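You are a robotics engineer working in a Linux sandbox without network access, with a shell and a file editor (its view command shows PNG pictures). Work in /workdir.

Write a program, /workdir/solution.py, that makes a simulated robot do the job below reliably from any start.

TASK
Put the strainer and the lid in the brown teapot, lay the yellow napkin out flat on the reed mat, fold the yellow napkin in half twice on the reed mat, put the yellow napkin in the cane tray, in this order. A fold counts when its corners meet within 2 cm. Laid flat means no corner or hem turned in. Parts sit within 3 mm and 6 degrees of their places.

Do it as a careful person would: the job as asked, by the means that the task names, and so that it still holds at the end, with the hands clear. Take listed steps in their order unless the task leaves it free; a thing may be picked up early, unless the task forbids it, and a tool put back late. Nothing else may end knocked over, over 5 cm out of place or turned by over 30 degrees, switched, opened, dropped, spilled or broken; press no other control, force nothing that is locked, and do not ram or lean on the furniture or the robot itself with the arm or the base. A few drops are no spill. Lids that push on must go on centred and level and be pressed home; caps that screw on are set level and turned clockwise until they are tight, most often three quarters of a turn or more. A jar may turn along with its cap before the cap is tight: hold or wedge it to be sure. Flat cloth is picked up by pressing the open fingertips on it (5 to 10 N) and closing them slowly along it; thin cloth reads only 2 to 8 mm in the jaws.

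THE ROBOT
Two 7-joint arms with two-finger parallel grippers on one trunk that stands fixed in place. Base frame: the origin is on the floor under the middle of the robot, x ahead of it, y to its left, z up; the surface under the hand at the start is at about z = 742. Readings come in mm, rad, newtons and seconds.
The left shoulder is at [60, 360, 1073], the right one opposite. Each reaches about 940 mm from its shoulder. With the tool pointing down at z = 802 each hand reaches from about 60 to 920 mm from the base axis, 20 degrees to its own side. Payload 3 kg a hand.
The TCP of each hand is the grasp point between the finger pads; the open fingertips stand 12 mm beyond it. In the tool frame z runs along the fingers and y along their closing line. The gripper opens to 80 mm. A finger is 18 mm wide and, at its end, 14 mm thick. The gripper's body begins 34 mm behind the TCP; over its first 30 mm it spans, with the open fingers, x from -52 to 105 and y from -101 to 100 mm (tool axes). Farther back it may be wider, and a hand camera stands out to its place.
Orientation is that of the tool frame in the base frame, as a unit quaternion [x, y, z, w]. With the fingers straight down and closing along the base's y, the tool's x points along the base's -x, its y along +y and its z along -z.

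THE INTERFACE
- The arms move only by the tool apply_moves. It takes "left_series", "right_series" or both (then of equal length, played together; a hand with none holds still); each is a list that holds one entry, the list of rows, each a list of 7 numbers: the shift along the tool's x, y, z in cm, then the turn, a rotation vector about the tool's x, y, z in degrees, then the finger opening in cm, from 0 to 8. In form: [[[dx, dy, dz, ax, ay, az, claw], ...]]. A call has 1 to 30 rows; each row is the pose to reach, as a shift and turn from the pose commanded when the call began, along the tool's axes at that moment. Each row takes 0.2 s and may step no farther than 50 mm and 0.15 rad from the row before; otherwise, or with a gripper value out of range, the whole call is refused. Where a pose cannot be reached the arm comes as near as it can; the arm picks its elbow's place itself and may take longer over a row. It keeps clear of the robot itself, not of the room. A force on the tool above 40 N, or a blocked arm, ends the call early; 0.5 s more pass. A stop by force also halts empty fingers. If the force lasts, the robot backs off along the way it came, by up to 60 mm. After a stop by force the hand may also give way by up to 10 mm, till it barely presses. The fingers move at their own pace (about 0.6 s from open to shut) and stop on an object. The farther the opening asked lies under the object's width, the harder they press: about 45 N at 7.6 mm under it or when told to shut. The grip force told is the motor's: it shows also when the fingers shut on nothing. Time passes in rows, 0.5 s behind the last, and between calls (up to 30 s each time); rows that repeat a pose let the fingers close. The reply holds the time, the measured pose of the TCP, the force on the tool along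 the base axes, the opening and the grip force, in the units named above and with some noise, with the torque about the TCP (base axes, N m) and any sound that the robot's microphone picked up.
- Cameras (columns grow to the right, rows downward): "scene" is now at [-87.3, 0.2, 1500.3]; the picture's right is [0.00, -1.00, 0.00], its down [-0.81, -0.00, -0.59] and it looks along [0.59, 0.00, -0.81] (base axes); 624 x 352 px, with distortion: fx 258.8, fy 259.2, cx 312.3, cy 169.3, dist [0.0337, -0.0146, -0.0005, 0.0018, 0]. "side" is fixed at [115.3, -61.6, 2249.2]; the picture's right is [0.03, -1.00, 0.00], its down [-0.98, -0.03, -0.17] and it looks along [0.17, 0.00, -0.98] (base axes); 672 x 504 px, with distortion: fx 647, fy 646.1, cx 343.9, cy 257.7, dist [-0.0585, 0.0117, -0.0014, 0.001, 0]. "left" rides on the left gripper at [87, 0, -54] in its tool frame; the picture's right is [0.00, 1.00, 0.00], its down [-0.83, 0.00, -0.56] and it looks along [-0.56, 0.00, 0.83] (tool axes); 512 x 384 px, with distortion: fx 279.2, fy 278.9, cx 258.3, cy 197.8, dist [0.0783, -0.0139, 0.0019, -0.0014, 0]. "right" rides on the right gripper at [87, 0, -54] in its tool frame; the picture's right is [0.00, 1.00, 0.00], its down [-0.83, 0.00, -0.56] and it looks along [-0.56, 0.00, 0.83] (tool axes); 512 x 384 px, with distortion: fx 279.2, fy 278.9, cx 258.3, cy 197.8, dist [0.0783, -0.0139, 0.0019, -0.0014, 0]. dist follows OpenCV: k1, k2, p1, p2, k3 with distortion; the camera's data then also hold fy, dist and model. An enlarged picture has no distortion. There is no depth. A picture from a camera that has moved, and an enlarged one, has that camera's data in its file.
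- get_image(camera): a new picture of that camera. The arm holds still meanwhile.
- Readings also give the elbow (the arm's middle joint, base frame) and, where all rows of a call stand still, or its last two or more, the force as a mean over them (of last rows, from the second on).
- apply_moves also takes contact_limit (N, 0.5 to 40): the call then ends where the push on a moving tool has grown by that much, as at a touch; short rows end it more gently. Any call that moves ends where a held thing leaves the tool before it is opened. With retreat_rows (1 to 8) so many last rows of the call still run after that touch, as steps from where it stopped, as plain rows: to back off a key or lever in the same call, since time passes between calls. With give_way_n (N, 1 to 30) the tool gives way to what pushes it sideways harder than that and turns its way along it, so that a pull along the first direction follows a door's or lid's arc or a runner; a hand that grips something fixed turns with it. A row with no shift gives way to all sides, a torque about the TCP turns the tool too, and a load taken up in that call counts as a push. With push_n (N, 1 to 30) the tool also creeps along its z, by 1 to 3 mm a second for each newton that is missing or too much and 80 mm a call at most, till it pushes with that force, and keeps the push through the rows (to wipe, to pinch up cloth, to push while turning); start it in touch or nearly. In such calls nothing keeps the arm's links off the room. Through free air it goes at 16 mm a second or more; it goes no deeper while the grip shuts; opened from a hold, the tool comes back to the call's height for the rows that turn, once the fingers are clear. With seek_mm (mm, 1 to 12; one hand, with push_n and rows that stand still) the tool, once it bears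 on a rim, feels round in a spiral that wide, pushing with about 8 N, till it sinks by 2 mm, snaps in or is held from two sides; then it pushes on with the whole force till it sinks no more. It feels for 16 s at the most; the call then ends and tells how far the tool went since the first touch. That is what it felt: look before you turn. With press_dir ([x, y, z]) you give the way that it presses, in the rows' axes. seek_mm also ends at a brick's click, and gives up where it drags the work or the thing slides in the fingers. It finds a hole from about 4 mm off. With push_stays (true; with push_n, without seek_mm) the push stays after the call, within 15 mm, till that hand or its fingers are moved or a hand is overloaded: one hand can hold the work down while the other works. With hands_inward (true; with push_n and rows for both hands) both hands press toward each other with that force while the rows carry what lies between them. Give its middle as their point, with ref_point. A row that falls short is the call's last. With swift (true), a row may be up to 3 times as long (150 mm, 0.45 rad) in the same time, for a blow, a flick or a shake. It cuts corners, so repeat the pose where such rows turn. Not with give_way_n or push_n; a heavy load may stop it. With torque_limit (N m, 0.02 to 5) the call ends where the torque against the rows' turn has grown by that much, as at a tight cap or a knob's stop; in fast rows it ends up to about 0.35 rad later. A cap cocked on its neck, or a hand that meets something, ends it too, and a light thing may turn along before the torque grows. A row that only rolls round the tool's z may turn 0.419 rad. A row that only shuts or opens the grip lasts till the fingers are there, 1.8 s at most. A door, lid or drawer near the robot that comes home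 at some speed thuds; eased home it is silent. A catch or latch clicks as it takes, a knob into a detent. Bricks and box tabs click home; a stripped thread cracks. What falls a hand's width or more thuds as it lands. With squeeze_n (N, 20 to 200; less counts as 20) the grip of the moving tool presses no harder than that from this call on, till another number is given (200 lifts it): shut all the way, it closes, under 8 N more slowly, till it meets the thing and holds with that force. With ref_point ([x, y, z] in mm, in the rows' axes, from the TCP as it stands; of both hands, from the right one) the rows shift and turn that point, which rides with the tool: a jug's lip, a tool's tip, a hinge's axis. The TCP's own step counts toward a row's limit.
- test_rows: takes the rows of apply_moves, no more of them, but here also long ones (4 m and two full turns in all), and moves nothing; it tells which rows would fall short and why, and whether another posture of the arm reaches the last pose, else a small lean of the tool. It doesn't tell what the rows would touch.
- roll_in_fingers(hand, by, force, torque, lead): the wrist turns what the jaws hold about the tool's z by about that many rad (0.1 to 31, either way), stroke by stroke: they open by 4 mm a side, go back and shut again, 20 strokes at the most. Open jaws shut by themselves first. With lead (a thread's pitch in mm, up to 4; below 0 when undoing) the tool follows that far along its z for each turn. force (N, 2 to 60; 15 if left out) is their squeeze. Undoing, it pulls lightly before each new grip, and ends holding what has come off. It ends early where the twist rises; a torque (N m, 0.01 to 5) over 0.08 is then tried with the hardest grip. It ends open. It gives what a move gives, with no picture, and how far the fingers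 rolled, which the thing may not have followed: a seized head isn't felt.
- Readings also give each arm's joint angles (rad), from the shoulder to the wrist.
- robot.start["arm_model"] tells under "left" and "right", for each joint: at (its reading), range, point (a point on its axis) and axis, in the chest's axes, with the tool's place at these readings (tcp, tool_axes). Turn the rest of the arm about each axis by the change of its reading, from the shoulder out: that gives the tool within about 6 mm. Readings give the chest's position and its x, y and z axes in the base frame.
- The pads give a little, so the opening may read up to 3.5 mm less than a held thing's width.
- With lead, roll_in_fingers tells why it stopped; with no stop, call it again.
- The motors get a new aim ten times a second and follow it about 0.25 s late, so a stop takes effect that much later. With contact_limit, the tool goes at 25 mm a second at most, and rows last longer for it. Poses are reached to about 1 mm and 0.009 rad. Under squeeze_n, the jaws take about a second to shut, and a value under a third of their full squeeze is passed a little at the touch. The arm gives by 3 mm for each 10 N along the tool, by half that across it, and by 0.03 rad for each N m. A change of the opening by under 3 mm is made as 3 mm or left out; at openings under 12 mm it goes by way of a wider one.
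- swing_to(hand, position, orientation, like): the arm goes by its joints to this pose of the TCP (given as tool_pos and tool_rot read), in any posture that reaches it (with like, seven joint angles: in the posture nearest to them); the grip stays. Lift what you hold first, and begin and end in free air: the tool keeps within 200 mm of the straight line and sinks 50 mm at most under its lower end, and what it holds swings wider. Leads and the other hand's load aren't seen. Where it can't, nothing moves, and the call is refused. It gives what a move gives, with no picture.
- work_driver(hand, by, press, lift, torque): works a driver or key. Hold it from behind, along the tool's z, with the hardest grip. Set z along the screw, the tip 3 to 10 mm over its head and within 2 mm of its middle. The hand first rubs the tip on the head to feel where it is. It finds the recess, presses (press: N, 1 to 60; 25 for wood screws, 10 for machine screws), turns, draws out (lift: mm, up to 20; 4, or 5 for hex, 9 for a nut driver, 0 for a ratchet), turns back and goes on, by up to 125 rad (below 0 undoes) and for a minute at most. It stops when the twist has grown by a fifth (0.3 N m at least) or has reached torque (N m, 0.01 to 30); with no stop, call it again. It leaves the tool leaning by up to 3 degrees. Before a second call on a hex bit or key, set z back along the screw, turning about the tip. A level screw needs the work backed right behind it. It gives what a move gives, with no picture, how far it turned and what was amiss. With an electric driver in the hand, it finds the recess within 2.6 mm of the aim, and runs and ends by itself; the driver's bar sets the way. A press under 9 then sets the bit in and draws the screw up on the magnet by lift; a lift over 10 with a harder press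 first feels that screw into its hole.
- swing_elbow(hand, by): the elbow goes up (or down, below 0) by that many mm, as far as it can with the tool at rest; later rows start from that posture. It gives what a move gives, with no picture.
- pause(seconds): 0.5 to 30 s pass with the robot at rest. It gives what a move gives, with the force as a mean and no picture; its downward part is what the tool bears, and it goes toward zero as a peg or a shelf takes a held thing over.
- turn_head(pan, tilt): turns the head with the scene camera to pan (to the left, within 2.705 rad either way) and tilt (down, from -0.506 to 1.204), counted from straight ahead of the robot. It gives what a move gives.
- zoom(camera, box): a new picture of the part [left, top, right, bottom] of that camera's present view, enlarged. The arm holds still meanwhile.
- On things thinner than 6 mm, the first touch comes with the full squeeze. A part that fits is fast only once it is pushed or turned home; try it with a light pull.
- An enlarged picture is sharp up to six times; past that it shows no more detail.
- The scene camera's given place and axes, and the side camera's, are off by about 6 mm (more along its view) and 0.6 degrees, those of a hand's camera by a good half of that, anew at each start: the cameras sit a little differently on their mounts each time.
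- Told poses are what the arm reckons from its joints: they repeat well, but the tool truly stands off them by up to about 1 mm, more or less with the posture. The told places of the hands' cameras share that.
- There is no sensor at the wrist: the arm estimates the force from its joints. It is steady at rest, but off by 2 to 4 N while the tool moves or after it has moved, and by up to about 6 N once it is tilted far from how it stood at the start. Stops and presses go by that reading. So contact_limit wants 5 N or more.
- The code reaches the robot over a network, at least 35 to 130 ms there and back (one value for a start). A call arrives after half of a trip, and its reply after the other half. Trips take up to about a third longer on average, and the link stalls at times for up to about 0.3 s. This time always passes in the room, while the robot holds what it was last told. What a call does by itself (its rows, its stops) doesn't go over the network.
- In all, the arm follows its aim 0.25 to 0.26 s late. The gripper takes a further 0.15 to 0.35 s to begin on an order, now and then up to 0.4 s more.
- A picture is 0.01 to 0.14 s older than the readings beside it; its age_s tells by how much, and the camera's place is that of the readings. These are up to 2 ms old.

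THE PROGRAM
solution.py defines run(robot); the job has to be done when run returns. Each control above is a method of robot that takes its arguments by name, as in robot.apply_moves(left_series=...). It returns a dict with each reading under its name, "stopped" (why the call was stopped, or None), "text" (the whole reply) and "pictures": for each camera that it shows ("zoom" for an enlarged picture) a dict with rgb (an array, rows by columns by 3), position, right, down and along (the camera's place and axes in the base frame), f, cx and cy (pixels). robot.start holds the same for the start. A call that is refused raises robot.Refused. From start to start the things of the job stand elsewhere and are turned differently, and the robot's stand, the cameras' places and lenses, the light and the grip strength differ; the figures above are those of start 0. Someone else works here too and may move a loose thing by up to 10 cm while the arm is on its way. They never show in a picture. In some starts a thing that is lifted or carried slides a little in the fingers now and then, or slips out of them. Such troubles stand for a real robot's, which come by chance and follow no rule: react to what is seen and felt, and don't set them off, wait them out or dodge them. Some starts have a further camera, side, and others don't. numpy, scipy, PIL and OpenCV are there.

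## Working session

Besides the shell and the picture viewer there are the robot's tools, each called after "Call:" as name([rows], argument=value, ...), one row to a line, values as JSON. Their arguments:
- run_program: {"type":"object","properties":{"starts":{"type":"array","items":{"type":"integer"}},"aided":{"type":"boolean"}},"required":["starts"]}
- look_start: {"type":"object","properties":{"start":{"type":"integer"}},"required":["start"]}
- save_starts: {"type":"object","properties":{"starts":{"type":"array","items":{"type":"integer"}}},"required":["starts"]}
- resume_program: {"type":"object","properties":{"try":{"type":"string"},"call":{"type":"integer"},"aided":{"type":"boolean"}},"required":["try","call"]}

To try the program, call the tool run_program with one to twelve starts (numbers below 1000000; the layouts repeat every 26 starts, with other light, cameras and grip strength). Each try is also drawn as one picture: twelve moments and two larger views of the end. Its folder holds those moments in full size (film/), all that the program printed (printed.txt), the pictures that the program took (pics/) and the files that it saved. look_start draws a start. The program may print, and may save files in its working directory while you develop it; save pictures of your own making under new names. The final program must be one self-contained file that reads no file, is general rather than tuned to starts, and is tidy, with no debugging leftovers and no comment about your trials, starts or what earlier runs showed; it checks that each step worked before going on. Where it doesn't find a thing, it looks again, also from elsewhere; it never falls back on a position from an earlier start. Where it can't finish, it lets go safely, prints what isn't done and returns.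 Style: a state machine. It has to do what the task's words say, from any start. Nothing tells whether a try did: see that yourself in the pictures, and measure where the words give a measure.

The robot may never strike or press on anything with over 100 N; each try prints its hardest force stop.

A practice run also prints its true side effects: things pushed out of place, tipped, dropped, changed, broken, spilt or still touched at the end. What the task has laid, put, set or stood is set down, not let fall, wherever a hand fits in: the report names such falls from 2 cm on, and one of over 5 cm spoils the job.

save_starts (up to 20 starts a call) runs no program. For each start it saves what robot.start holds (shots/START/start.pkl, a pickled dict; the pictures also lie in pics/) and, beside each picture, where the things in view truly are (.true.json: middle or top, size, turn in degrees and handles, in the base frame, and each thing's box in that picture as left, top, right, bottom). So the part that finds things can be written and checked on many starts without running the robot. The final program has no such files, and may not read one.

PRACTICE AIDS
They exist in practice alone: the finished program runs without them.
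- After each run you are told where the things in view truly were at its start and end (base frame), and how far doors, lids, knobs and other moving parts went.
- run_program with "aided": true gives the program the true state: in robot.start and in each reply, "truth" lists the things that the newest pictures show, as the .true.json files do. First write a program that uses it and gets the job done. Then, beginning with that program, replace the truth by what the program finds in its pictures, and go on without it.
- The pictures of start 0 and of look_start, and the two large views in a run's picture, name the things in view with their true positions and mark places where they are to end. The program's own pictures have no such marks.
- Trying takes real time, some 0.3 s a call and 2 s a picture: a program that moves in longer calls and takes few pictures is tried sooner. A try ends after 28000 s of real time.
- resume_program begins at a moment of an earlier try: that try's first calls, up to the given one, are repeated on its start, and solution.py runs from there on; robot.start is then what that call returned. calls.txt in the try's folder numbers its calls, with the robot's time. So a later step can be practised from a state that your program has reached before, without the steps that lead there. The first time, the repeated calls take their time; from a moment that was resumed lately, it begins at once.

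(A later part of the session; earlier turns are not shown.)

Call:
run_program(starts=[78,80,81,83,86,90,91,93,94,98,101,103], aided=true)

```text
start 78: the program ran to its end; ended at 372 s after 203 calls; force stops 1, the hardest at 40 N; side effects: none; picture: runs/034_start78/film.png
truly, at the start (base frame, mm): teapot strainer middle [595.0, 253.0, 768.0], turned -26.0 degrees; brown teapot lid middle [694.0, 322.0, 756.0], turned -24.0 degrees; yellow napkin middle [403.0, 375.0, 759.0], its own corners [[319.0, 367.0, 741.0], [335.0, 291.0, 741.0], [491.0, 331.0, 741.0], [369.0, 393.0, 760.0]], 21% lying open; reed mat top [465.0, -20.0, 742.0], turned 0.0 degrees; tea tray top [447.0, -370.0, 745.0], turned -90.0 degrees
truly, at the end (base frame, mm): teapot strainer middle [570.0, -374.0, 808.0], turned -27.0 degrees; brown teapot lid middle [570.0, -375.0, 846.0], turned -19.0 degrees; yellow napkin middle [393.0, -371.0, 749.0], its own corners [[457.0, -287.0, 757.0], [450.0, -304.0, 749.0], [458.0, -311.0, 751.0], [460.0, -290.0, 754.0]], 27% lying open; reed mat top [465.0, -20.0, 742.0], turned 0.0 degrees; tea tray top [447.0, -370.0, 745.0], turned -90.0 degrees; brown teapot middle [570.0, -370.0, 785.0], turned -90.0 degrees; cane tray middle [447.0, -370.0, 751.0], turned -90.0 degrees
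steps 5 t 372.3

start 80: the program ran to its end; ended at 460 s after 251 calls; force stops 0; side effects: none; picture: runs/034_start80/film.png
truly, at the start (base frame, mm): teapot strainer middle [825.0, 313.0, 768.0], turned -67.0 degrees; brown teapot lid middle [873.0, 181.0, 756.0], turned 48.0 degrees; yellow napkin middle [636.0, 244.0, 759.0], its own corners [[555.0, 237.0, 741.0], [596.0, 149.0, 741.0], [758.0, 221.0, 741.0], [583.0, 259.0, 760.0]], 23% lying open; reed mat top [715.0, -120.0, 742.0], turned 0.0 degrees; tea tray top [697.0, -470.0, 745.0], turned -90.0 degrees; cane tray middle [697.0, -470.0, 751.0], turned -90.0 degrees
truly, at the end (base frame, mm): teapot strainer middle [820.0, -473.0, 808.0], turned -67.0 degrees; brown teapot lid middle [820.0, -473.0, 846.0], turned 48.0 degrees; yellow napkin middle [648.0, -467.0, 749.0], its own corners [[706.0, -389.0, 749.0], [713.0, -422.0, 767.0], [713.0, -391.0, 746.0], [692.0, -402.0, 751.0]], 26% lying open; reed mat top [715.0, -120.0, 742.0], turned 0.0 degrees; tea tray top [697.0, -470.0, 745.0], turned -90.0 degrees; cane tray middle [697.0, -470.0, 751.0], turned -90.0 degrees; brown teapot middle [821.0, -470.0, 785.0], turned -90.0 degrees
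steps 5 t 460.3

start 81: the program ran to its end; ended at 321 s after 178 calls; force stops 0; side effects: none; picture: runs/034_start81/film.png
truly, at the start (base frame, mm): teapot strainer middle [745.0, 172.0, 768.0], turned 36.0 degrees; brown teapot lid middle [713.0, 301.0, 756.0], turned 14.0 degrees; yellow napkin middle [530.0, 237.0, 762.0], its own corners [[446.0, 222.0, 744.0], [519.0, 162.0, 741.0], [651.0, 236.0, 741.0], [490.0, 254.0, 777.0]], 23% lying open; reed mat top [615.0, -120.0, 742.0], turned 0.0 degrees; tea tray top [597.0, -470.0, 745.0], turned -90.0 degrees
truly, at the end (base frame, mm): teapot strainer middle [719.0, -473.0, 808.0], turned 36.0 degrees; brown teapot lid middle [718.0, -474.0, 846.0], turned 14.0 degrees; yellow napkin middle [551.0, -458.0, 750.0], its own corners [[615.0, -398.0, 765.0], [627.0, -419.0, 763.0], [622.0, -382.0, 753.0], [614.0, -382.0, 748.0]], 26% lying open; reed mat top [615.0, -120.0, 742.0], turned 0.0 degrees; tea tray top [597.0, -470.0, 745.0], turned -90.0 degrees; brown teapot middle [719.0, -471.0, 785.0], turned -90.0 degrees; cane tray middle [597.0, -470.0, 751.0], turned -90.0 degrees
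steps 5 t 321.1

start 83: the program ran to its end; ended at 486 s after 251 calls; force stops 0; side effects: none; picture: runs/034_start83/film.png
truly, at the start (base frame, mm): teapot strainer middle [739.0, 324.0, 768.0], turned 4.0 degrees; brown teapot lid middle [672.0, 449.0, 756.0], turned 21.0 degrees; yellow napkin middle [452.0, 451.0, 761.0], its own corners [[372.0, 447.0, 749.0], [439.0, 372.0, 741.0], [556.0, 428.0, 741.0], [403.0, 488.0, 764.0]], 21% lying open; reed mat top [515.0, 80.0, 742.0], turned 0.0 degrees; tea tray top [497.0, -270.0, 745.0], turned -90.0 degrees; cane tray middle [497.0, -270.0, 751.0], turned -90.0 degrees; brown teapot middle [620.0, -270.0, 785.0], turned -90.0 degrees
truly, at the end (base frame, mm): teapot strainer middle [619.0, -273.0, 808.0], turned 4.0 degrees; brown teapot lid middle [618.0, -274.0, 846.0], turned 22.0 degrees; yellow napkin middle [475.0, 96.0, 749.0], its own corners [[601.0, 64.0, 758.0], [412.0, -38.0, 743.0], [408.0, 180.0, 744.0], [420.0, 201.0, 754.0]], 52% lying open; reed mat top [515.0, 80.0, 742.0], turned 0.0 degrees; tea tray top [497.0, -270.0, 745.0], turned -90.0 degrees; brown teapot middle [620.0, -271.0, 785.0], turned -90.0 degrees; cane tray middle [497.0, -270.0, 751.0], turned -90.0 degrees
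steps 2 t 486.4

start 86: the program ran to its end; ended at 378 s after 209 calls; force stops 0; side effects: none; picture: runs/034_start86/film.png
truly, at the start (base frame, mm): teapot strainer middle [732.0, 92.0, 768.0], turned 63.0 degrees; brown teapot lid middle [740.0, 213.0, 756.0], turned 169.0 degrees; yellow napkin middle [536.0, 123.0, 760.0], its own corners [[453.0, 118.0, 746.0], [526.0, 56.0, 741.0], [651.0, 123.0, 741.0], [497.0, 148.0, 768.0]], 21% lying open; reed mat top [615.0, -220.0, 742.0], turned 0.0 degrees; tea tray top [597.0, -570.0, 745.0], turned -90.0 degrees; cane tray middle [597.0, -570.0, 751.0], turned -90.0 degrees; brown teapot middle [720.0, -570.0, 785.0], turned -90.0 degrees
truly, at the end (base frame, mm): teapot strainer middle [720.0, -573.0, 808.0], turned 63.0 degrees; brown teapot lid middle [720.0, -574.0, 846.0], turned 169.0 degrees; yellow napkin middle [548.0, -569.0, 749.0], its own corners [[609.0, -490.0, 746.0], [614.0, -491.0, 753.0], [571.0, -608.0, 761.0], [614.0, -494.0, 746.0]], 25% lying open; reed mat top [615.0, -220.0, 742.0], turned 0.0 degrees; tea tray top [597.0, -570.0, 745.0], turned -90.0 degrees; brown teapot middle [720.0, -570.0, 785.0], turned -90.0 degrees; cane tray middle [597.0, -570.0, 751.0], turned -90.0 degrees
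steps 5 t 378.1

start 90: the program ran to its end; ended at 478 s after 260 calls; force stops 0; side effects: none; picture: runs/034_start90/film.png
truly, at the start (base frame, mm): teapot strainer middle [683.0, 409.0, 768.0], turned 153.0 degrees; brown teapot lid middle [635.0, 519.0, 756.0], turned 27.0 degrees; yellow napkin middle [462.0, 452.0, 760.0], its own corners [[375.0, 452.0, 741.0], [428.0, 376.0, 741.0], [565.0, 411.0, 745.0], [427.0, 477.0, 774.0]], 20% lying open; reed mat top [565.0, 80.0, 742.0], turned 0.0 degrees; tea tray top [547.0, -270.0, 745.0], turned -90.0 degrees; brown teapot middle [670.0, -270.0, 785.0], turned -90.0 degrees; cane tray middle [547.0, -270.0, 751.0], turned -90.0 degrees
truly, at the end (base frame, mm): teapot strainer middle [670.0, -272.0, 808.0], turned -162.0 degrees; brown teapot lid middle [670.0, -272.0, 846.0], turned 26.0 degrees; yellow napkin middle [505.0, -263.0, 751.0], its own corners [[497.0, -324.0, 752.0], [453.0, -177.0, 747.0], [490.0, -186.0, 750.0], [448.0, -182.0, 746.0]], 25% lying open; reed mat top [565.0, 80.0, 742.0], turned 0.0 degrees; tea tray top [547.0, -270.0, 745.0], turned -90.0 degrees; brown teapot middle [670.0, -270.0, 785.0], turned -90.0 degrees; cane tray middle [547.0, -270.0, 751.0], turned -90.0 degrees
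steps 5 t 477.4

start 91: the program ran to its end; ended at 496 s after 246 calls; force stops 0; side effects: none; picture: runs/034_start91/film.png
truly, at the start (base frame, mm): teapot strainer middle [784.0, 21.0, 768.0], turned 58.0 degrees; brown teapot lid middle [871.0, 86.0, 756.0], turned -89.0 degrees; yellow napkin middle [630.0, 91.0, 761.0], its own corners [[549.0, 79.0, 744.0], [629.0, 21.0, 741.0], [742.0, 91.0, 741.0], [584.0, 123.0, 755.0]], 21% lying open; reed mat top [665.0, -270.0, 742.0], turned 0.0 degrees; tea tray top [647.0, -620.0, 745.0], turned -90.0 degrees
truly, at the end (base frame, mm): teapot strainer middle [769.0, -623.0, 808.0], turned 58.0 degrees; brown teapot lid middle [769.0, -624.0, 846.0], turned -89.0 degrees; yellow napkin middle [602.0, -218.0, 745.0], its own corners [[443.0, -188.0, 741.0], [661.0, -48.0, 755.0], [791.0, -292.0, 746.0], [528.0, -350.0, 743.0]], 87% lying open; reed mat top [665.0, -270.0, 742.0], turned 0.0 degrees; tea tray top [647.0, -620.0, 745.0], turned -90.0 degrees; cane tray middle [647.0, -620.0, 751.0], turned -90.0 degrees; brown teapot middle [770.0, -620.0, 785.0], turned -90.0 degrees; small oil dish middle [712.0, 800.0, 751.0], turned -90.0 degrees
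steps 2 t 496.3

start 93: the program ran to its end; ended at 376 s after 199 calls; force stops 0; side effects: none; picture: runs/034_start93/film.png
truly, at the start (base frame, mm): teapot strainer middle [894.0, 250.0, 768.0], turned -127.0 degrees; brown teapot lid middle [786.0, 396.0, 756.0], turned 27.0 degrees; yellow napkin middle [539.0, 369.0, 760.0], its own corners [[458.0, 358.0, 743.0], [535.0, 302.0, 741.0], [657.0, 359.0, 741.0], [482.0, 436.0, 783.0]], 23% lying open; reed mat top [615.0, 30.0, 742.0], turned 0.0 degrees; tea tray top [597.0, -320.0, 745.0], turned -90.0 degrees; cane tray middle [597.0, -320.0, 751.0], turned -90.0 degrees; brown teapot middle [720.0, -320.0, 785.0], turned -90.0 degrees
truly, at the end (base frame, mm): teapot strainer middle [720.0, -323.0, 808.0], turned -127.0 degrees; brown teapot lid middle [720.0, -324.0, 846.0], turned 28.0 degrees; yellow napkin middle [553.0, -310.0, 749.0], its own corners [[479.0, -234.0, 746.0], [499.0, -234.0, 750.0], [498.0, -236.0, 753.0], [477.0, -264.0, 762.0]], 27% lying open; reed mat top [615.0, 30.0, 742.0], turned 0.0 degrees; tea tray top [597.0, -320.0, 745.0], turned -90.0 degrees; cane tray middle [597.0, -320.0, 751.0], turned -90.0 degrees; brown teapot middle [720.0, -320.0, 785.0], turned -90.0 degrees
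steps 5 t 376.0

start 94: the program ran to its end; ended at 56 s after 37 calls; force stops 0; side effects: none; picture: runs/034_start94/film.png
truly, at the start (base frame, mm): teapot strainer middle [662.0, 177.0, 768.0], turned 173.0 degrees; brown teapot lid middle [601.0, 382.0, 756.0], turned 26.0 degrees; yellow napkin middle [404.0, 242.0, 757.0], its own corners [[313.0, 250.0, 741.0], [328.0, 173.0, 741.0], [507.0, 198.0, 741.0], [406.0, 322.0, 762.0]], 24% lying open; reed mat top [465.0, -70.0, 742.0], turned 0.0 degrees; tea tray top [447.0, -420.0, 745.0], turned -90.0 degrees; brown teapot middle [570.0, -420.0, 785.0], turned -90.0 degrees
truly, at the end (base frame, mm): teapot strainer middle [536.0, 183.0, 768.0], turned -46.0 degrees; brown teapot lid middle [601.0, 382.0, 756.0], turned 26.0 degrees; yellow napkin middle [404.0, 242.0, 757.0], its own corners [[313.0, 250.0, 741.0], [328.0, 173.0, 741.0], [507.0, 198.0, 741.0], [406.0, 322.0, 761.0]], 23% lying open; reed mat top [465.0, -70.0, 742.0], turned 0.0 degrees; tea tray top [447.0, -420.0, 745.0], turned -90.0 degrees; brown teapot middle [570.0, -420.0, 785.0], turned -90.0 degrees; cane tray middle [447.0, -420.0, 751.0], turned -90.0 degrees
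Stuck the strainer was not found standing on the table
steps 0 t 55.5

start 98: the program ran to its end; ended at 468 s after 245 calls; force stops 1, the hardest at 40 N; side effects: none; picture: runs/034_start98/film.png
truly, at the start (base frame, mm): teapot strainer middle [611.0, 85.0, 768.0], turned 77.0 degrees; brown teapot lid middle [685.0, 240.0, 756.0], turned 33.0 degrees; yellow napkin middle [364.0, 175.0, 760.0], its own corners [[280.0, 174.0, 741.0], [346.0, 110.0, 741.0], [493.0, 150.0, 748.0], [318.0, 192.0, 772.0]], 26% lying open; reed mat top [465.0, -170.0, 742.0], turned 0.0 degrees; tea tray top [447.0, -520.0, 745.0], turned -90.0 degrees; brown teapot middle [570.0, -520.0, 785.0], turned -90.0 degrees
truly, at the end (base frame, mm): teapot strainer middle [571.0, -523.0, 808.0], turned 78.0 degrees; brown teapot lid middle [572.0, -522.0, 846.0], turned 33.0 degrees; yellow napkin middle [401.0, -518.0, 749.0], its own corners [[478.0, -464.0, 761.0], [473.0, -449.0, 751.0], [468.0, -452.0, 747.0], [461.0, -448.0, 760.0]], 26% lying open; reed mat top [465.0, -170.0, 742.0], turned 0.0 degrees; tea tray top [447.0, -520.0, 745.0], turned -90.0 degrees; brown teapot middle [570.0, -520.0, 785.0], turned -90.0 degrees; cane tray middle [447.0, -520.0, 751.0], turned -90.0 degrees
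steps 5 t 468.1

start 101: the program ran to its end; ended at 414 s after 214 calls; force stops 0; side effects: none; picture: runs/034_start101/film.png
truly, at the start (base frame, mm): teapot strainer middle [726.0, 97.0, 768.0], turned 149.0 degrees; brown teapot lid middle [822.0, 150.0, 756.0], turned 92.0 degrees; yellow napkin middle [517.0, 185.0, 761.0], its own corners [[441.0, 194.0, 741.0], [501.0, 117.0, 741.0], [632.0, 175.0, 741.0], [493.0, 278.0, 756.0]], 22% lying open; reed mat top [565.0, -170.0, 742.0], turned 0.0 degrees; tea tray top [547.0, -520.0, 745.0], turned -90.0 degrees; brown teapot middle [670.0, -520.0, 785.0], turned -90.0 degrees; cane tray middle [547.0, -520.0, 751.0], turned -90.0 degrees
truly, at the end (base frame, mm): teapot strainer middle [670.0, -523.0, 808.0], turned 149.0 degrees; brown teapot lid middle [669.0, -523.0, 846.0], turned 88.0 degrees; yellow napkin middle [496.0, -516.0, 749.0], its own corners [[568.0, -456.0, 754.0], [569.0, -442.0, 748.0], [565.0, -443.0, 748.0], [558.0, -443.0, 749.0]], 26% lying open; reed mat top [565.0, -170.0, 742.0], turned 0.0 degrees; tea tray top [547.0, -520.0, 745.0], turned -90.0 degrees; brown teapot middle [670.0, -520.0, 785.0], turned -90.0 degrees; cane tray middle [547.0, -520.0, 751.0], turned -90.0 degrees
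steps 5 t 414.3

start 103: the program ran to its end; ended at 487 s after 218 calls; force stops 0; side effects: none; picture: runs/034_start103/film.png
truly, at the start (base frame, mm): teapot strainer middle [794.0, 28.0, 768.0], turned -100.0 degrees; brown teapot lid middle [895.0, 57.0, 756.0], turned 172.0 degrees; yellow napkin middle [602.0, 105.0, 759.0], its own corners [[505.0, 102.0, 741.0], [543.0, 33.0, 741.0], [682.0, 47.0, 742.0], [584.0, 124.0, 776.0]], 23% lying open; reed mat top [665.0, -270.0, 742.0], turned 0.0 degrees; tea tray top [647.0, -620.0, 745.0], turned -90.0 degrees
truly, at the end (base frame, mm): teapot strainer middle [770.0, -623.0, 808.0], turned -101.0 degrees; brown teapot lid middle [770.0, -622.0, 846.0], turned 172.0 degrees; yellow napkin middle [520.0, -223.0, 738.0], its own corners [[421.0, -92.0, 677.0], [446.0, -328.0, 743.0], [658.0, -333.0, 749.0], [646.0, -70.0, 746.0]], 81% lying open; reed mat top [665.0, -270.0, 742.0], turned 0.0 degrees; tea tray top [647.0, -620.0, 745.0], turned -90.0 degrees; cane tray middle [647.0, -620.0, 751.0], turned -90.0 degrees; brown teapot middle [770.0, -620.0, 785.0], turned -90.0 degrees; small oil dish middle [712.0, 800.0, 751.0], turned -90.0 degrees
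steps 2 t 486.6
```

```bash
cd /workdir; ls; ls dev tools; wc -l dev/*.py; ls runs | tail -30
```

```text
__pycache__
dev
dev_old
pics
runs
shots
solution.py
start0
tools
dev:
base0.py
d_draw.py
d_job.py
d_log.py
d_resume.py
d_trace.py
e1.py
e2.py
e3.py
e4.py
e5.py
e6.py
p_cloth.py
p_core.py
p_eyes.py
p_fold.py
p_head.py
p_job.py
p_outline.py
p_shapes.py
p_teapot.py
queue.txt
t1.py
x1.py
x2.py
x3.py
x4.py
x5.py
x_again.py
x_exp.py
x_film.py
x_lab.py
x_until.py
x_var.py

tools:
b.sh
big.py
common.py
corn2.py
corners.py
drawn.py
ex.py
fake.py
flaws.py
folds.py
mk.sh
mont.py
naps.py
ov2.py
overview.py
plans.py
quaderr.py
reach.py
rows.py
seq.py
smoke.py
snaps.py
sub.py
    77 dev/base0.py
    14 dev/d_draw.py
   182 dev/d_job.py
    36 dev/d_log.py
    21 dev/d_resume.py
   100 dev/d_trace.py
    24 dev/e1.py
    21 dev/e2.py
    99 dev/e3.py
    23 dev/e4.py
   120 dev/e5.py
   205 dev/e6.py
   365 dev/p_cloth.py
   293 dev/p_core.py
   169 dev/p_eyes.py
   169 dev/p_fold.py
     4 dev/p_head.py
    61 dev/p_job.py
   183 dev/p_outline.py
   115 dev/p_shapes.py
   175 dev/p_teapot.py
    51 dev/t1.py
    21 dev/x1.py
    26 dev/x2.py
    24 dev/x3.py
    24 dev/x4.py
    33 dev/x5.py
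     1 dev/x_again.py
    86 dev/x_exp.py
    25 dev/x_film.py
    56 dev/x_lab.py
     1 dev/x_until.py
     2 dev/x_var.py
  2806 total
027_start9
028_start53
028_start55
028_start59
028_start61
028_start63
028_start66
028_start67
028_start69
028_start70
028_start73
028_start75
028_start77
029_start9
030_start9
031_start9
032_start9
033_start9
034_start101
034_start103
034_start78
034_start80
034_start81
034_start83
034_start86
034_start90
034_start91
034_start93
034_start94
034_start98
```

```bash
cd /workdir/dev; cat p_head.py p_core.py
```

```text
"""Puts the strainer and the lid in the teapot, lays the napkin out flat, folds it twice and stows it in the tray.

Lengths are in mm and angles in degrees, in the robot's base frame. Job at the end of the file is the state machine.
"""
import copy
from collections import Counter, namedtuple
from itertools import product

import cv2
import numpy as np
from scipy.ndimage import gaussian_filter1d, maximum_filter1d, median_filter
from scipy.optimize import least_squares
from scipy.spatial.transform import Rotation

HANDS = ("left", "right")
SIDE = {"left": 1.0, "right": -1.0}
UP = np.array([0.0, 0.0, 1.0])
FINGERS_DOWN = np.diag([-1.0, 1.0, -1.0])
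FINGERTIP = 12.0          # mm from the TCP to the end of the fingers
FINGER_WIDTH = 18.0
WRIST_BACK, WRIST_SIDE = 207.0, 88.0
ARM_SPAN = 702.0          # shoulder to wrist, a little short of the stretched arm
SAFE_HEIGHT = 890.0       # the fingers pass over everything on the table

# A stop on a hand's way. None keeps a value; step is the length of a row in mm.
To = namedtuple("To", "position rotation claw step", defaults=(None, None, None, 45.0))


# ---------------------------------------------------------------- geometry

def unit(v):
    v = np.asarray(v, float)
    return v / max(np.linalg.norm(v), 1e-9)


def dist(a, b):
    return float(np.linalg.norm(np.asarray(a, float) - np.asarray(b, float)))


def heading(v):
    return float(np.degrees(np.arctan2(v[1], v[0])))


def along(degrees):
    return np.array([np.cos(np.radians(degrees)), np.sin(np.radians(degrees))])


def wrap(degrees):
    return (degrees + 180.0) % 360.0 - 180.0


def across(v):
    """The plane vector turned a quarter to the left."""
    return np.array([-v[1], v[0]], float)


def at(xy, z):
    return np.array([xy[0], xy[1], z], float)


def turn(axis, degrees):
    return Rotation.from_rotvec(unit(axis) * np.radians(degrees)).as_matrix()


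def tool(yaw, tilt=0.0):
    """Fingers down, the camera behind them as seen along yaw; tilt swings the fingers toward yaw."""
    return turn(UP, yaw) @ turn([0, -1, 0], tilt) @ FINGERS_DOWN


def fingertip_drop(rotation, claw):
    """How far the lowest edge of the fingertips lies under the TCP."""
    return float(np.abs(rotation[2]) @ [FINGER_WIDTH / 2, claw / 2 + 7, FINGERTIP])


def other(hand):
    return HANDS[hand == "left"]


def yaw_of(rotation):
    q = Rotation.from_matrix(rotation @ FINGERS_DOWN).as_quat()
    return wrap(2 * np.degrees(np.arctan2(q[2], q[3])))


# ---------------------------------------------------------------- arms

class Arms:
    """Moves the two hands through poses given in the base frame."""

    def __init__(self, robot):
        self.robot = robot
        self.reading = dict(robot.start)
        self.aim = {h: self.pose(h) for h in HANDS}
        self.claw = {h: min(self.opening(h), 80.0) if self.grip(h) < 3 else 0.0 for h in HANDS}
        chest = np.array(robot.start["chest position"])
        self.shoulder = {h: chest + robot.start["arm_model"][h]["point"][0] for h in HANDS}

    def pose(self, hand):
        return (np.array(self.reading[hand + "_tool_pos"], float),
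                Rotation.from_quat(self.reading[hand + "_tool_rot"]).as_matrix())

    def opening(self, hand):
        return self.reading[hand + "_opening"]

    def grip(self, hand):
        return self.reading[hand + "_grasp_force"]

    def force(self, hand):
        return np.array(self.reading[hand + "_ft_force"], float)

    def call(self, name, **arguments):
        reply = getattr(self.robot, name)(**arguments)
        self.reading.update(reply)
        return reply

    def bearing(self, hand, point):
        return heading(np.asarray(point)[:2] - self.shoulder[hand][:2])

    def spare(self, hand, position, rotation):
        """How many mm of reach the arm has left at this pose."""
        axis = rotation[:, 2]
        d = position - WRIST_BACK * axis - self.shoulder[hand]
        lengthwise = d @ axis
        return ARM_SPAN - np.hypot(lengthwise, np.linalg.norm(d - lengthwise * axis) - WRIST_SIDE)

    def leaned(self, hand, position, rotation, stretch=0.0):
        """The rotation, with the fingers swung outward as far as it takes to reach the position."""
        hinge = at(-across(along(self.bearing(hand, position))), 0)
        options = [turn(hinge, a) @ rotation for a in range(0, 61, 3)]
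        spare = [self.spare(hand, position, r) + stretch for r in options]
        return next((r for r, s in zip(options, spare) if s >= 0), options[int(np.argmax(spare))])

    def roll(self, hand, position, yaw):
        """How far the wrist is rolled from the middle of its range."""
        return wrap(yaw - self.bearing(hand, position) + 45 * SIDE[hand])

    def rows(self, hand, poses):
        p0, r0 = self.aim[hand]
        return [[float(v) for v in (*(r0.T @ (p - p0) / 10),
                                    *Rotation.from_matrix(r0.T @ r).as_rotvec(degrees=True), claw / 10)]
                for p, r, claw in poses]

    def unwound(self, hand, position, rotation):
        """A pose as six numbers that blend without taking the wrist through its end stop."""
        yaw = yaw_of(rotation)
        lean = Rotation.from_matrix(turn(UP, -yaw) @ rotation @ FINGERS_DOWN).as_rotvec(degrees=True)
        yaw = self.roll(hand, position, yaw) + self.bearing(hand, position) - 45 * SIDE[hand]
        return np.r_[position, yaw, lean[:2]]

    def trace(self, ways):
        """Cuts the ways of the hands into rows of equal number."""
        now = {h: To(*self.aim[h], self.claw[h]) for h in ways}
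        poses = {h: [] for h in ways}
        for k in range(max(map(len, ways.values()))):
            ends, count = {}, 1
            for h, way in ways.items():
                goal = To(*(old if new is None else new for old, new in zip(now[h], way[min(k, len(way) - 1)])))
                ends[h] = self.unwound(h, *now[h][:2]), self.unwound(h, *goal[:2])
                change = ends[h][1] - ends[h][0]
                count = max(count, int(np.ceil(np.linalg.norm(change[:3]) / goal.step)),
                            int(np.ceil((abs(change[3]) + np.linalg.norm(change[4:])) / 8.4)))
                now[h] = goal
            for h in ways:
                for v in np.linspace(*ends[h], count + 1)[1:]:
                    lean = Rotation.from_rotvec([v[4], v[5], 0], degrees=True).as_matrix()
                    poses[h].append((v[:3], turn(UP, v[3]) @ lean @ FINGERS_DOWN, now[h].claw))
        return poses

    def move(self, ways, rest=0, **options):
        """Plays the ways together. True if every hand got to the end of its way."""
        poses = {h: p + p[-1:] * rest for h, p in self.trace(ways).items()}
        for first in range(0, len(next(iter(poses.values()))), 30):
            part = {h: p[first:first + 30] for h, p in poses.items()}
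            reply = self.call("apply_moves", **{h + "_series": [self.rows(h, p)] for h, p in part.items()}, **options)
            arrived = not reply["stopped"]
            for h, p in part.items():
                position, rotation, self.claw[h] = p[-1]
                off = dist(self.pose(h)[0], position) > 12 or \
                    Rotation.from_matrix(rotation.T @ self.pose(h)[1]).magnitude() > 0.06
                self.aim[h] = self.pose(h) if reply["stopped"] or off else (position, rotation)
                arrived &= not off
            if not arrived:
                return False
        return True

    def clear(self, ways):
        """True if the hands can go these ways without falling short."""
        series = {}
        for h, poses in self.trace(ways).items():
            picked = np.linspace(len(poses) - 1, 0, min(len(poses), 30)).round().astype(int)[::-1]
            series[h + "_series"] = [self.rows(h, [poses[k] for k in picked])]
        try:
            return not any("fall short" in key for key in self.robot.test_rows(**series))
        except self.robot.Refused:
            return False

    def swing(self, hand, position, rotation, **options):
        try:
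            self.call("swing_to", hand=hand, position=position.tolist(),
                      orientation=Rotation.from_matrix(rotation).as_quat().tolist(), **options)
        except self.robot.Refused:
            return False
        self.aim[hand] = self.pose(hand)
        return True

    def unwind(self, hand):
        """Brings a twisted upper arm back into the plane of the arm, with the tool left where it is."""
        joints = [float(j) for j in self.reading[hand + "_joint angles"]]
        if abs(joints[2]) > 0.55 and self.aim[hand][0][2] > SAFE_HEIGHT + 30:
            joints[0] = -SIDE[hand] * float(np.radians(self.bearing(hand, self.aim[hand][0])))
            joints[2] = joints[4] = 0.0
            self.swing(hand, *self.aim[hand], like=joints)

    def travel(self, goals):
        """Lifts the hands off the work and apart, and takes them to their goals in free air."""
        gap = (self.aim["left"][0] - self.aim["right"][0])[:2]
        apart = at(unit(gap), 0) * max(340 - np.linalg.norm(gap), 0) / 2
        goals = {h: goal._replace(rotation=self.aim[h][1]) if goal.rotation is None else goal for h, goal in goals.items()}
        ways = {h: [To(self.raised(h, 790), step=30), To(self.raised(h, SAFE_HEIGHT) + SIDE[h] * apart), goal]
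                for h, goal in goals.items()}
        arrived = self.move(ways, rest=1)
        for hand in sorted(goals, key=lambda h: -SIDE[h] * goals[h].position[1]):
            self.unwind(hand)
            if not (arrived or self.move({hand: [To(self.raised(hand, SAFE_HEIGHT + 50)), goals[hand]]}, rest=1)):
                self.swing(hand, *goals[hand][:2])
        return all(dist(self.aim[h][0], goal.position) < 10 for h, goal in goals.items())

    def settle(self, hand):
        """Takes up what the hand is off its aim."""
        self.move({hand: [To(2 * self.aim[hand][0] - self.pose(hand)[0])]})

    def shifted(self, hand, by):
        return self.aim[hand][0] + np.asarray(by, float)

    def raised(self, hand, z):
        """Straight above the hand, no lower than z."""
        return at(self.aim[hand][0], max(self.aim[hand][0][2], z))


# ---------------------------------------------------------------- cameras

class View:
    """A picture with its camera."""

    def __init__(self, picture, gain=1.0):
        self.rgb = np.ascontiguousarray(picture["rgb"] * gain, np.float32)
        self.position = np.array(picture["position"], float)
        self.axes = np.array([picture[k] for k in ("right", "down", "along")], float)
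        self.focal = np.array([picture["f"], picture.get("fy", picture["f"])], float)
        self.centre = np.array([picture["cx"], picture["cy"]], float)
        self.distortion = np.array(picture.get("dist", np.zeros(5)), float)
        self.size = np.array(self.rgb.shape[1::-1], float)

    def remounted(self, error):
        """The same view from a camera that is shifted (mm) and turned (degrees) along its own axes."""
        view = copy.copy(self)
        view.position = self.position + error[:3] @ self.axes
        view.axes = Rotation.from_rotvec(error[3:], degrees=True).as_matrix() @ self.axes
        return view

    def pixels(self, points):
        local = (np.asarray(points, float) - self.position) @ self.axes.T
        depth = np.maximum(local[..., 2], 1e-3)
        x, y = np.clip(local[..., 0] / depth, -2, 2), np.clip(local[..., 1] / depth, -2, 2)
        k1, k2, p1, p2, k3 = self.distortion
        r = np.minimum(x * x + y * y, 3.0)
        gain = 1 + r * (k1 + r * (k2 + r * k3))
        return np.stack([x * gain + 2 * p1 * x * y + p2 * (r + 2 * x * x),
                         y * gain + 2 * p2 * x * y + p1 * (r + 2 * y * y)], -1) * self.focal + self.centre

    def rays(self, pixels):
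        flat = (np.asarray(pixels, float).reshape(-1, 2) - self.centre) / self.focal
        flat = cv2.undistortPoints(flat[:, None], np.eye(3), self.distortion)[:, 0]
        return np.c_[flat, np.ones(len(flat))] @ self.axes

    def on_plane(self, pixels, z):
        rays = self.rays(pixels)
        return self.position[:2] + rays[:, :2] * ((z - self.position[2]) / rays[:, 2])[:, None]


class Plan:
    """A view drawn onto a level plane: rows run along the base's x, columns along its y."""

    def __init__(self, view, middle, half, z, scale=1.0):
        self.origin = np.asarray(middle, float)[:2] - half
        self.scale = scale
        count = np.ceil(2 * np.broadcast_to(half, 2) / scale).astype(int)
        grid = np.stack(np.meshgrid(np.arange(count[0]), np.arange(count[1]), indexing="ij"), -1)
        self.grid = self.origin + grid * scale
        uv = view.pixels(np.dstack([self.grid, np.full(count, z)])).astype(np.float32)
        self.seen = ((uv > 1) & (uv < view.size - 2)).all(-1)
        self.rgb = cv2.remap(view.rgb, uv[..., 0], uv[..., 1], cv2.INTER_LINEAR)

    def points(self, pixels):
        return self.origin + np.asarray(pixels, float)[..., ::-1] * self.scale

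    def pixels(self, points):
        return ((np.asarray(points, float)[..., :2] - self.origin) / self.scale)[..., ::-1]
```

```bash
cd /workdir/dev; cat p_fold.py p_job.py
```

```text
# ---------------------------------------------------------------- folding and stowing the napkin

PIN = 28.0                # mm of an edge that are scooped up between the fingers
FIRM = 3.0                # mm that the fingertips are aimed under the mat's top, so that both bear
# The way of the held edge over the crease: how far along and how high, in lengths of the flap.
ARC = ((0.3, 0.45), (0.65, 0.75), (1.0, 0.9), (1.35, 0.8), (1.65, 0.55), (1.9, 0.22))
SCOOP = 22.0              # mm of the packet's edge that are taken between the fingers
# The stops of a fold: down to the edge, closing on it, over to the far end, and away.
Fold = namedtuple("Fold", "down closing over away")


class FoldStates(ClothWork):
    """Each fold takes the near end by its two corners and lays it on the far end."""

    def plan_fold(self, quad, inset, tilt):
        """The fold of this quad, whose corners are near right, far right, far left and near left."""
        near, far = (Pair((left + right) / 2, heading(left - right), dist(left, right) - 2 * inset, tilt)
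                     for left, right in (quad[[3, 0]], quad[[2, 1]]))
        forward, height = unit(far.middle - near.middle), 4 + 2 * self.folds
        near, far = moved(near, PIN * forward), moved(far, -PIN * forward)._replace(span=near.span)
        wide, flap = PIN + 8, dist(near.middle, far.middle) / 2
        closing = [self.pair_stop(moved(near, -claw / 2 * forward), -FIRM, claw, 3) for claw in (wide, *np.linspace(wide, 0, 10), 0, 0)]
        over = [self.pair_stop(near, 5, step=3), self.pair_stop(moved(near, 8 * forward), 22, step=8)]
        over += [self.pair_stop(blend(near, far, way / 2), rise * flap, step=22) for way, rise in ARC]
        over += [self.pair_stop(far, height + 6, step=10), self.pair_stop(far, height, step=4)]
        past = moved(far, (PIN + 14) * forward)
        away = 3 * [self.pair_stop(far, height, 22.0)] + [self.pair_stop(past, height, 22.0, 9), self.pair_stop(past, 45, 22.0, 12)]
        return Fold(self.pair_approach(moved(near, -wide / 2 * forward), wide), closing, over, away)

    def awkwardness(self, stops):
        """How near the stops come to the limits of the arms or to the teapot."""
        cost = 0.0
        for stop in stops:
            for hand, (position, rotation, *_) in stop.items():
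                spare = self.arms.spare(hand, position, rotation)
                cost += max(40 - spare, 0) + 0.4 * max(spare - 290, 0) + 500 * abs(rotation[2, 1])
                cost += 5 * max(165 - dist(position[:2], self.table.pot), 0)
        return cost / len(stops)

    def places_on_mat(self, half):
        """Middles at which a thing that reaches this far along x and y lies well within the mat."""
        room = np.minimum(MAT_HALF - 10 - np.asarray(half), 70)
        return [self.table.mat + room * (x, y) for x in (-1, 0, 1) for y in (-0.3, 0.4, 1)]

    def fold(self, inset, tilts):
        """One finger of each hand pins the edge while the other scoops it up; at the far end that one strokes it flat."""
        self.count("folding the napkin", 12)
        arms, quad = self.arms, self.napkin.lengthwise()
        plans = (self.plan_fold(quad, inset, tilt) for tilt in tilts)
        plan = next((p for p in plans if self.possible(self.joined(p.down + p.over + p.away))), None)
        if plan is None:
            return self.turn_strip if self.folds else self.draw_near
        if arms.move(self.joined(plan.down)) and arms.move(self.joined(plan.closing)):
            self.lift(self.joined(plan.over[:2]), rest=1)
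            if all(arms.opening(hand) > 0.8 for hand in HANDS) and self.carry_over(plan.over[2:]):
                arms.move(self.joined(plan.away))
                self.napkin_at = (quad.sum(0) + 2 * quad[1:3].sum(0)) / 8
                self.crease_side = unit(quad[[0, 3]].sum(0) - quad[1:3].sum(0))
                self.folds += 1
                return self.check_fold
        self.put_down(HANDS)
        return self.check_fold if self.folds else self.spread

    def carry_over(self, stops):
        return self.arms.move(self.joined(stops), rest=1)

    def fold_once(self):
        self.folds = 0
        return self.fold(14, (0, 10))

    def draw_near(self):
        middle, angle = self.quad.mean(0), self.crosswise()
        if not self.slide(middle - 60 * along(angle - 90), angle, self.work_place(58) - middle, 90 - angle):
            return self.lay_again
        return self.spread

    def turn_strip(self):
        """Slides the strip round until it points away, as far as the arms need to work side by side at its ends."""
        self.count("turning the napkin", 10)
        middle, _, long = self.napkin.box()
        angle = heading(long) % 180
        options = []
        for goal in (33, 147):
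            corners = np.array([[-2, -1], [2, -1], [2, 1], [-2, 1]]) * NAPKIN / 4 @ turn(UP, (goal + 90) % 180 - 90)[:2, :2].T
            for place in self.places_on_mat(corners.max(0)):
                plan = self.plan_fold(place + corners, 21, 18)
                options.append((self.awkwardness(plan.down[-1:] + plan.away[-2:]) + 0.05 * dist(place, middle), goal, place, plan))
        for _, goal, place, plan in sorted(options, key=lambda option: option[0]):
            if self.possible(self.joined(plan.down + plan.over + plan.away)) and self.slide(middle, angle, place - middle, goal - angle):
                self.crease_side = turn(UP, goal - angle)[:2, :2] @ self.crease_side
                return self.check_fold
        raise Stuck("the arms cannot reach to turn the napkin")

    def fold_again(self):
        return self.fold(21, (18, 24))

    def lies_folded(self, napkin):
        """True if the outline is the rectangle that the folds so far should leave."""
        _, short, long = napkin.box()
        size = np.linalg.norm([short, long], axis=1)
        return bool((np.abs(size - (NAPKIN / 2, NAPKIN / self.folds)) < 19).all()) and napkin.area > 0.85 * size.prod()

    def check_fold(self):
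        self.napkin = self.see_napkin()
        if not self.lies_folded(self.napkin):
            return self.start_over
        if self.folds == 1:
            return self.fold_again if abs(self.crease_side[1]) > 0.7 else self.turn_strip
        self.done("fold the napkin in half twice")
        self.table.find_tray()
        return self.stow

    def start_over(self):
        self.count("folding the napkin afresh", 3)
        self.held, self.stalls, self.widest = [], 0, 0.0
        for what in ("spreading the napkin", "smoothing the napkin", "drawing the napkin taut"):
            del self.tries[what]
        return self.spread

    def stow(self):
        """Takes the packet by its last crease and tows it, its open end trailing, over the rim into the tray."""
        self.count("stowing the napkin", 6)
        arms, table, hand = self.arms, self.table, "right"
        middle, *sides = self.napkin.box()
        side = max(sides, key=lambda s: abs(unit(s) @ self.crease_side))
        outward, direction = unit(side) * np.sign(side @ self.crease_side), along(table.tray_yaw - 90)
        edge = self.napkin.nearest(middle + outward * np.linalg.norm(side) / 2)
        end = table.tray - 50 * along(table.tray_yaw) + (NAPKIN / 4 - SCOOP + 8) * direction
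        swing = wrap(heading(direction) - heading(outward))
        yaw = min((heading(outward) + 90, heading(outward) - 90),
                  key=lambda y: max(abs(arms.roll(hand, edge, y)), abs(arms.roll(hand, end, y + swing))))
        if not self.scoop(hand, edge, outward, yaw):
            return self.check_fold
        knots = np.array([edge - SCOOP * outward, edge + 10 * outward + 30 * direction, end - 290 * direction, end - 230 * direction])
        way = []
        for share in np.linspace(0, 1, 9)[1:]:
            point = at(np.array([1, 3, 3, 1]) * share ** np.arange(4) * (1 - share) ** np.arange(3, -1, -1) @ knots, MAT_Z + FINGERTIP + 40)
            way.append(To(point, arms.leaned(hand, point, tool(yaw + swing * min(1.4 * share, 1))), step=20))
        way += [To(at(end - s * direction, z + FINGERTIP), step=step) for s, z, step in (
            (170, MAT_Z + 62, 20), (90, MAT_Z + 62, 20), (15, TRAY_Z + 28, 18), (0, TRAY_Z + 9, 8))]
        if not arms.move({hand: way}):
            self.put_down([hand])
            return self.check_fold
        arms.move({hand: [To(claw=24.0), To(), To(at(end, TRAY_Z + 50), step=10), To(at(end, SAFE_HEIGHT), step=25)]})
        self.napkin_at = end - 48 * direction
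        return self.check_stowed

    def scoop(self, hand, edge, outward, yaw):
        """One finger pins the packet down while the other sweeps its folded edge up against it."""
        arms, claw = self.arms, 2 * SCOOP
        rotation = turn(at(across(outward), 0), 4) @ arms.leaned(hand, at(edge, 760), tool(yaw))
        z = MAT_Z + fingertip_drop(rotation, claw) - 2
        arms.travel({hand: To(at(edge, SAFE_HEIGHT), rotation, claw), other(hand): self.eyes.parked(other(hand), edge)})
        arms.move({hand: [To(at(edge, z + 30)), To(at(edge, z + 10), step=12), To(at(edge, z), step=3)]
                   + [To(at(edge - (SCOOP - c / 2) * outward, z), claw=c) for c in np.linspace(claw, 0, 8)[1:]] + 2 * [To()]})
        self.lift({hand: [To(at(edge - SCOOP * outward, z + 30), step=10)]}, rest=1)
        if arms.opening(hand) > 1:
            return True
        self.put_down([hand])
        return False

    def check_stowed(self):
        napkin = self.see_napkin()
        if not (self.lies_folded(napkin) and self.table.in_tray(napkin.edge, 3).all()):
            return self.start_over
        self.done("put the napkin in the tray")
        return None


# ---------------------------------------------------------------- the job

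class Job(TeapotStates, SpreadStates, FoldStates):
    """Each state is a method that does one step and returns the next state, or None at the end."""

    STEPS = ("put the strainer in the teapot", "put the lid on the teapot", "lay the napkin out flat",
             "fold the napkin in half twice", "put the napkin in the tray")

    def __init__(self, robot):
        self.arms = Arms(robot)
        self.eyes = Eyes(self.arms)
        self.table = Table(self.arms, self.eyes)
        self.chance = np.random.default_rng(0)
        self.tries, self.steps_done = Counter(), 0
        self.part, self.spot, self.foot, self.hand, self.clutter = STRAINER, None, None, None, {}
        self.napkin, self.napkin_at, self.plan = None, None, None
        self.held, self.stalls, self.widest, self.misses = [], 0, 0.0, 0
        self.quad, self.flaw, self.worst, self.cures = None, None, 0, np.zeros(8, int)
        self.folds, self.crease_side = 0, None

    def count(self, what, limit):
        self.tries[what] += 1
        if self.tries[what] > limit:
            raise Stuck(f"{what} did not work")

    def done(self, step):
        self.steps_done = self.STEPS.index(step) + 1

    def undo(self, step):
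        self.steps_done = self.STEPS.index(step)

    def survey(self):
        self.table.find_mat()
        self.table.find_tray()
        return self.find_part

    def withdraw(self):
        """Sets down what a hand may still have and takes both hands away."""
        for hand in HANDS:
            if self.arms.claw[hand] == 0:
                if self.arms.opening(hand) > 0.8:
                    self.arms.move({hand: [To(at(self.arms.aim[hand][0], MAT_Z + 20), step=5)]}, contact_limit=5)
                self.arms.move({hand: [To(claw=80.0), To()]})
        self.arms.travel({hand: self.eyes.parked(hand, (0, 0)) for hand in HANDS})

    def work(self):
        state = self.survey
        try:
            while state:
                state = state()
        except (Stuck, self.arms.robot.Refused) as trouble:
            print(f"Stopped: {trouble}.")
        self.withdraw()
        left = self.STEPS[self.steps_done:]
        print("Not done: " + "; ".join(left) + "." if left else "All steps are done.")


def run(robot):
    Job(robot).work()
```

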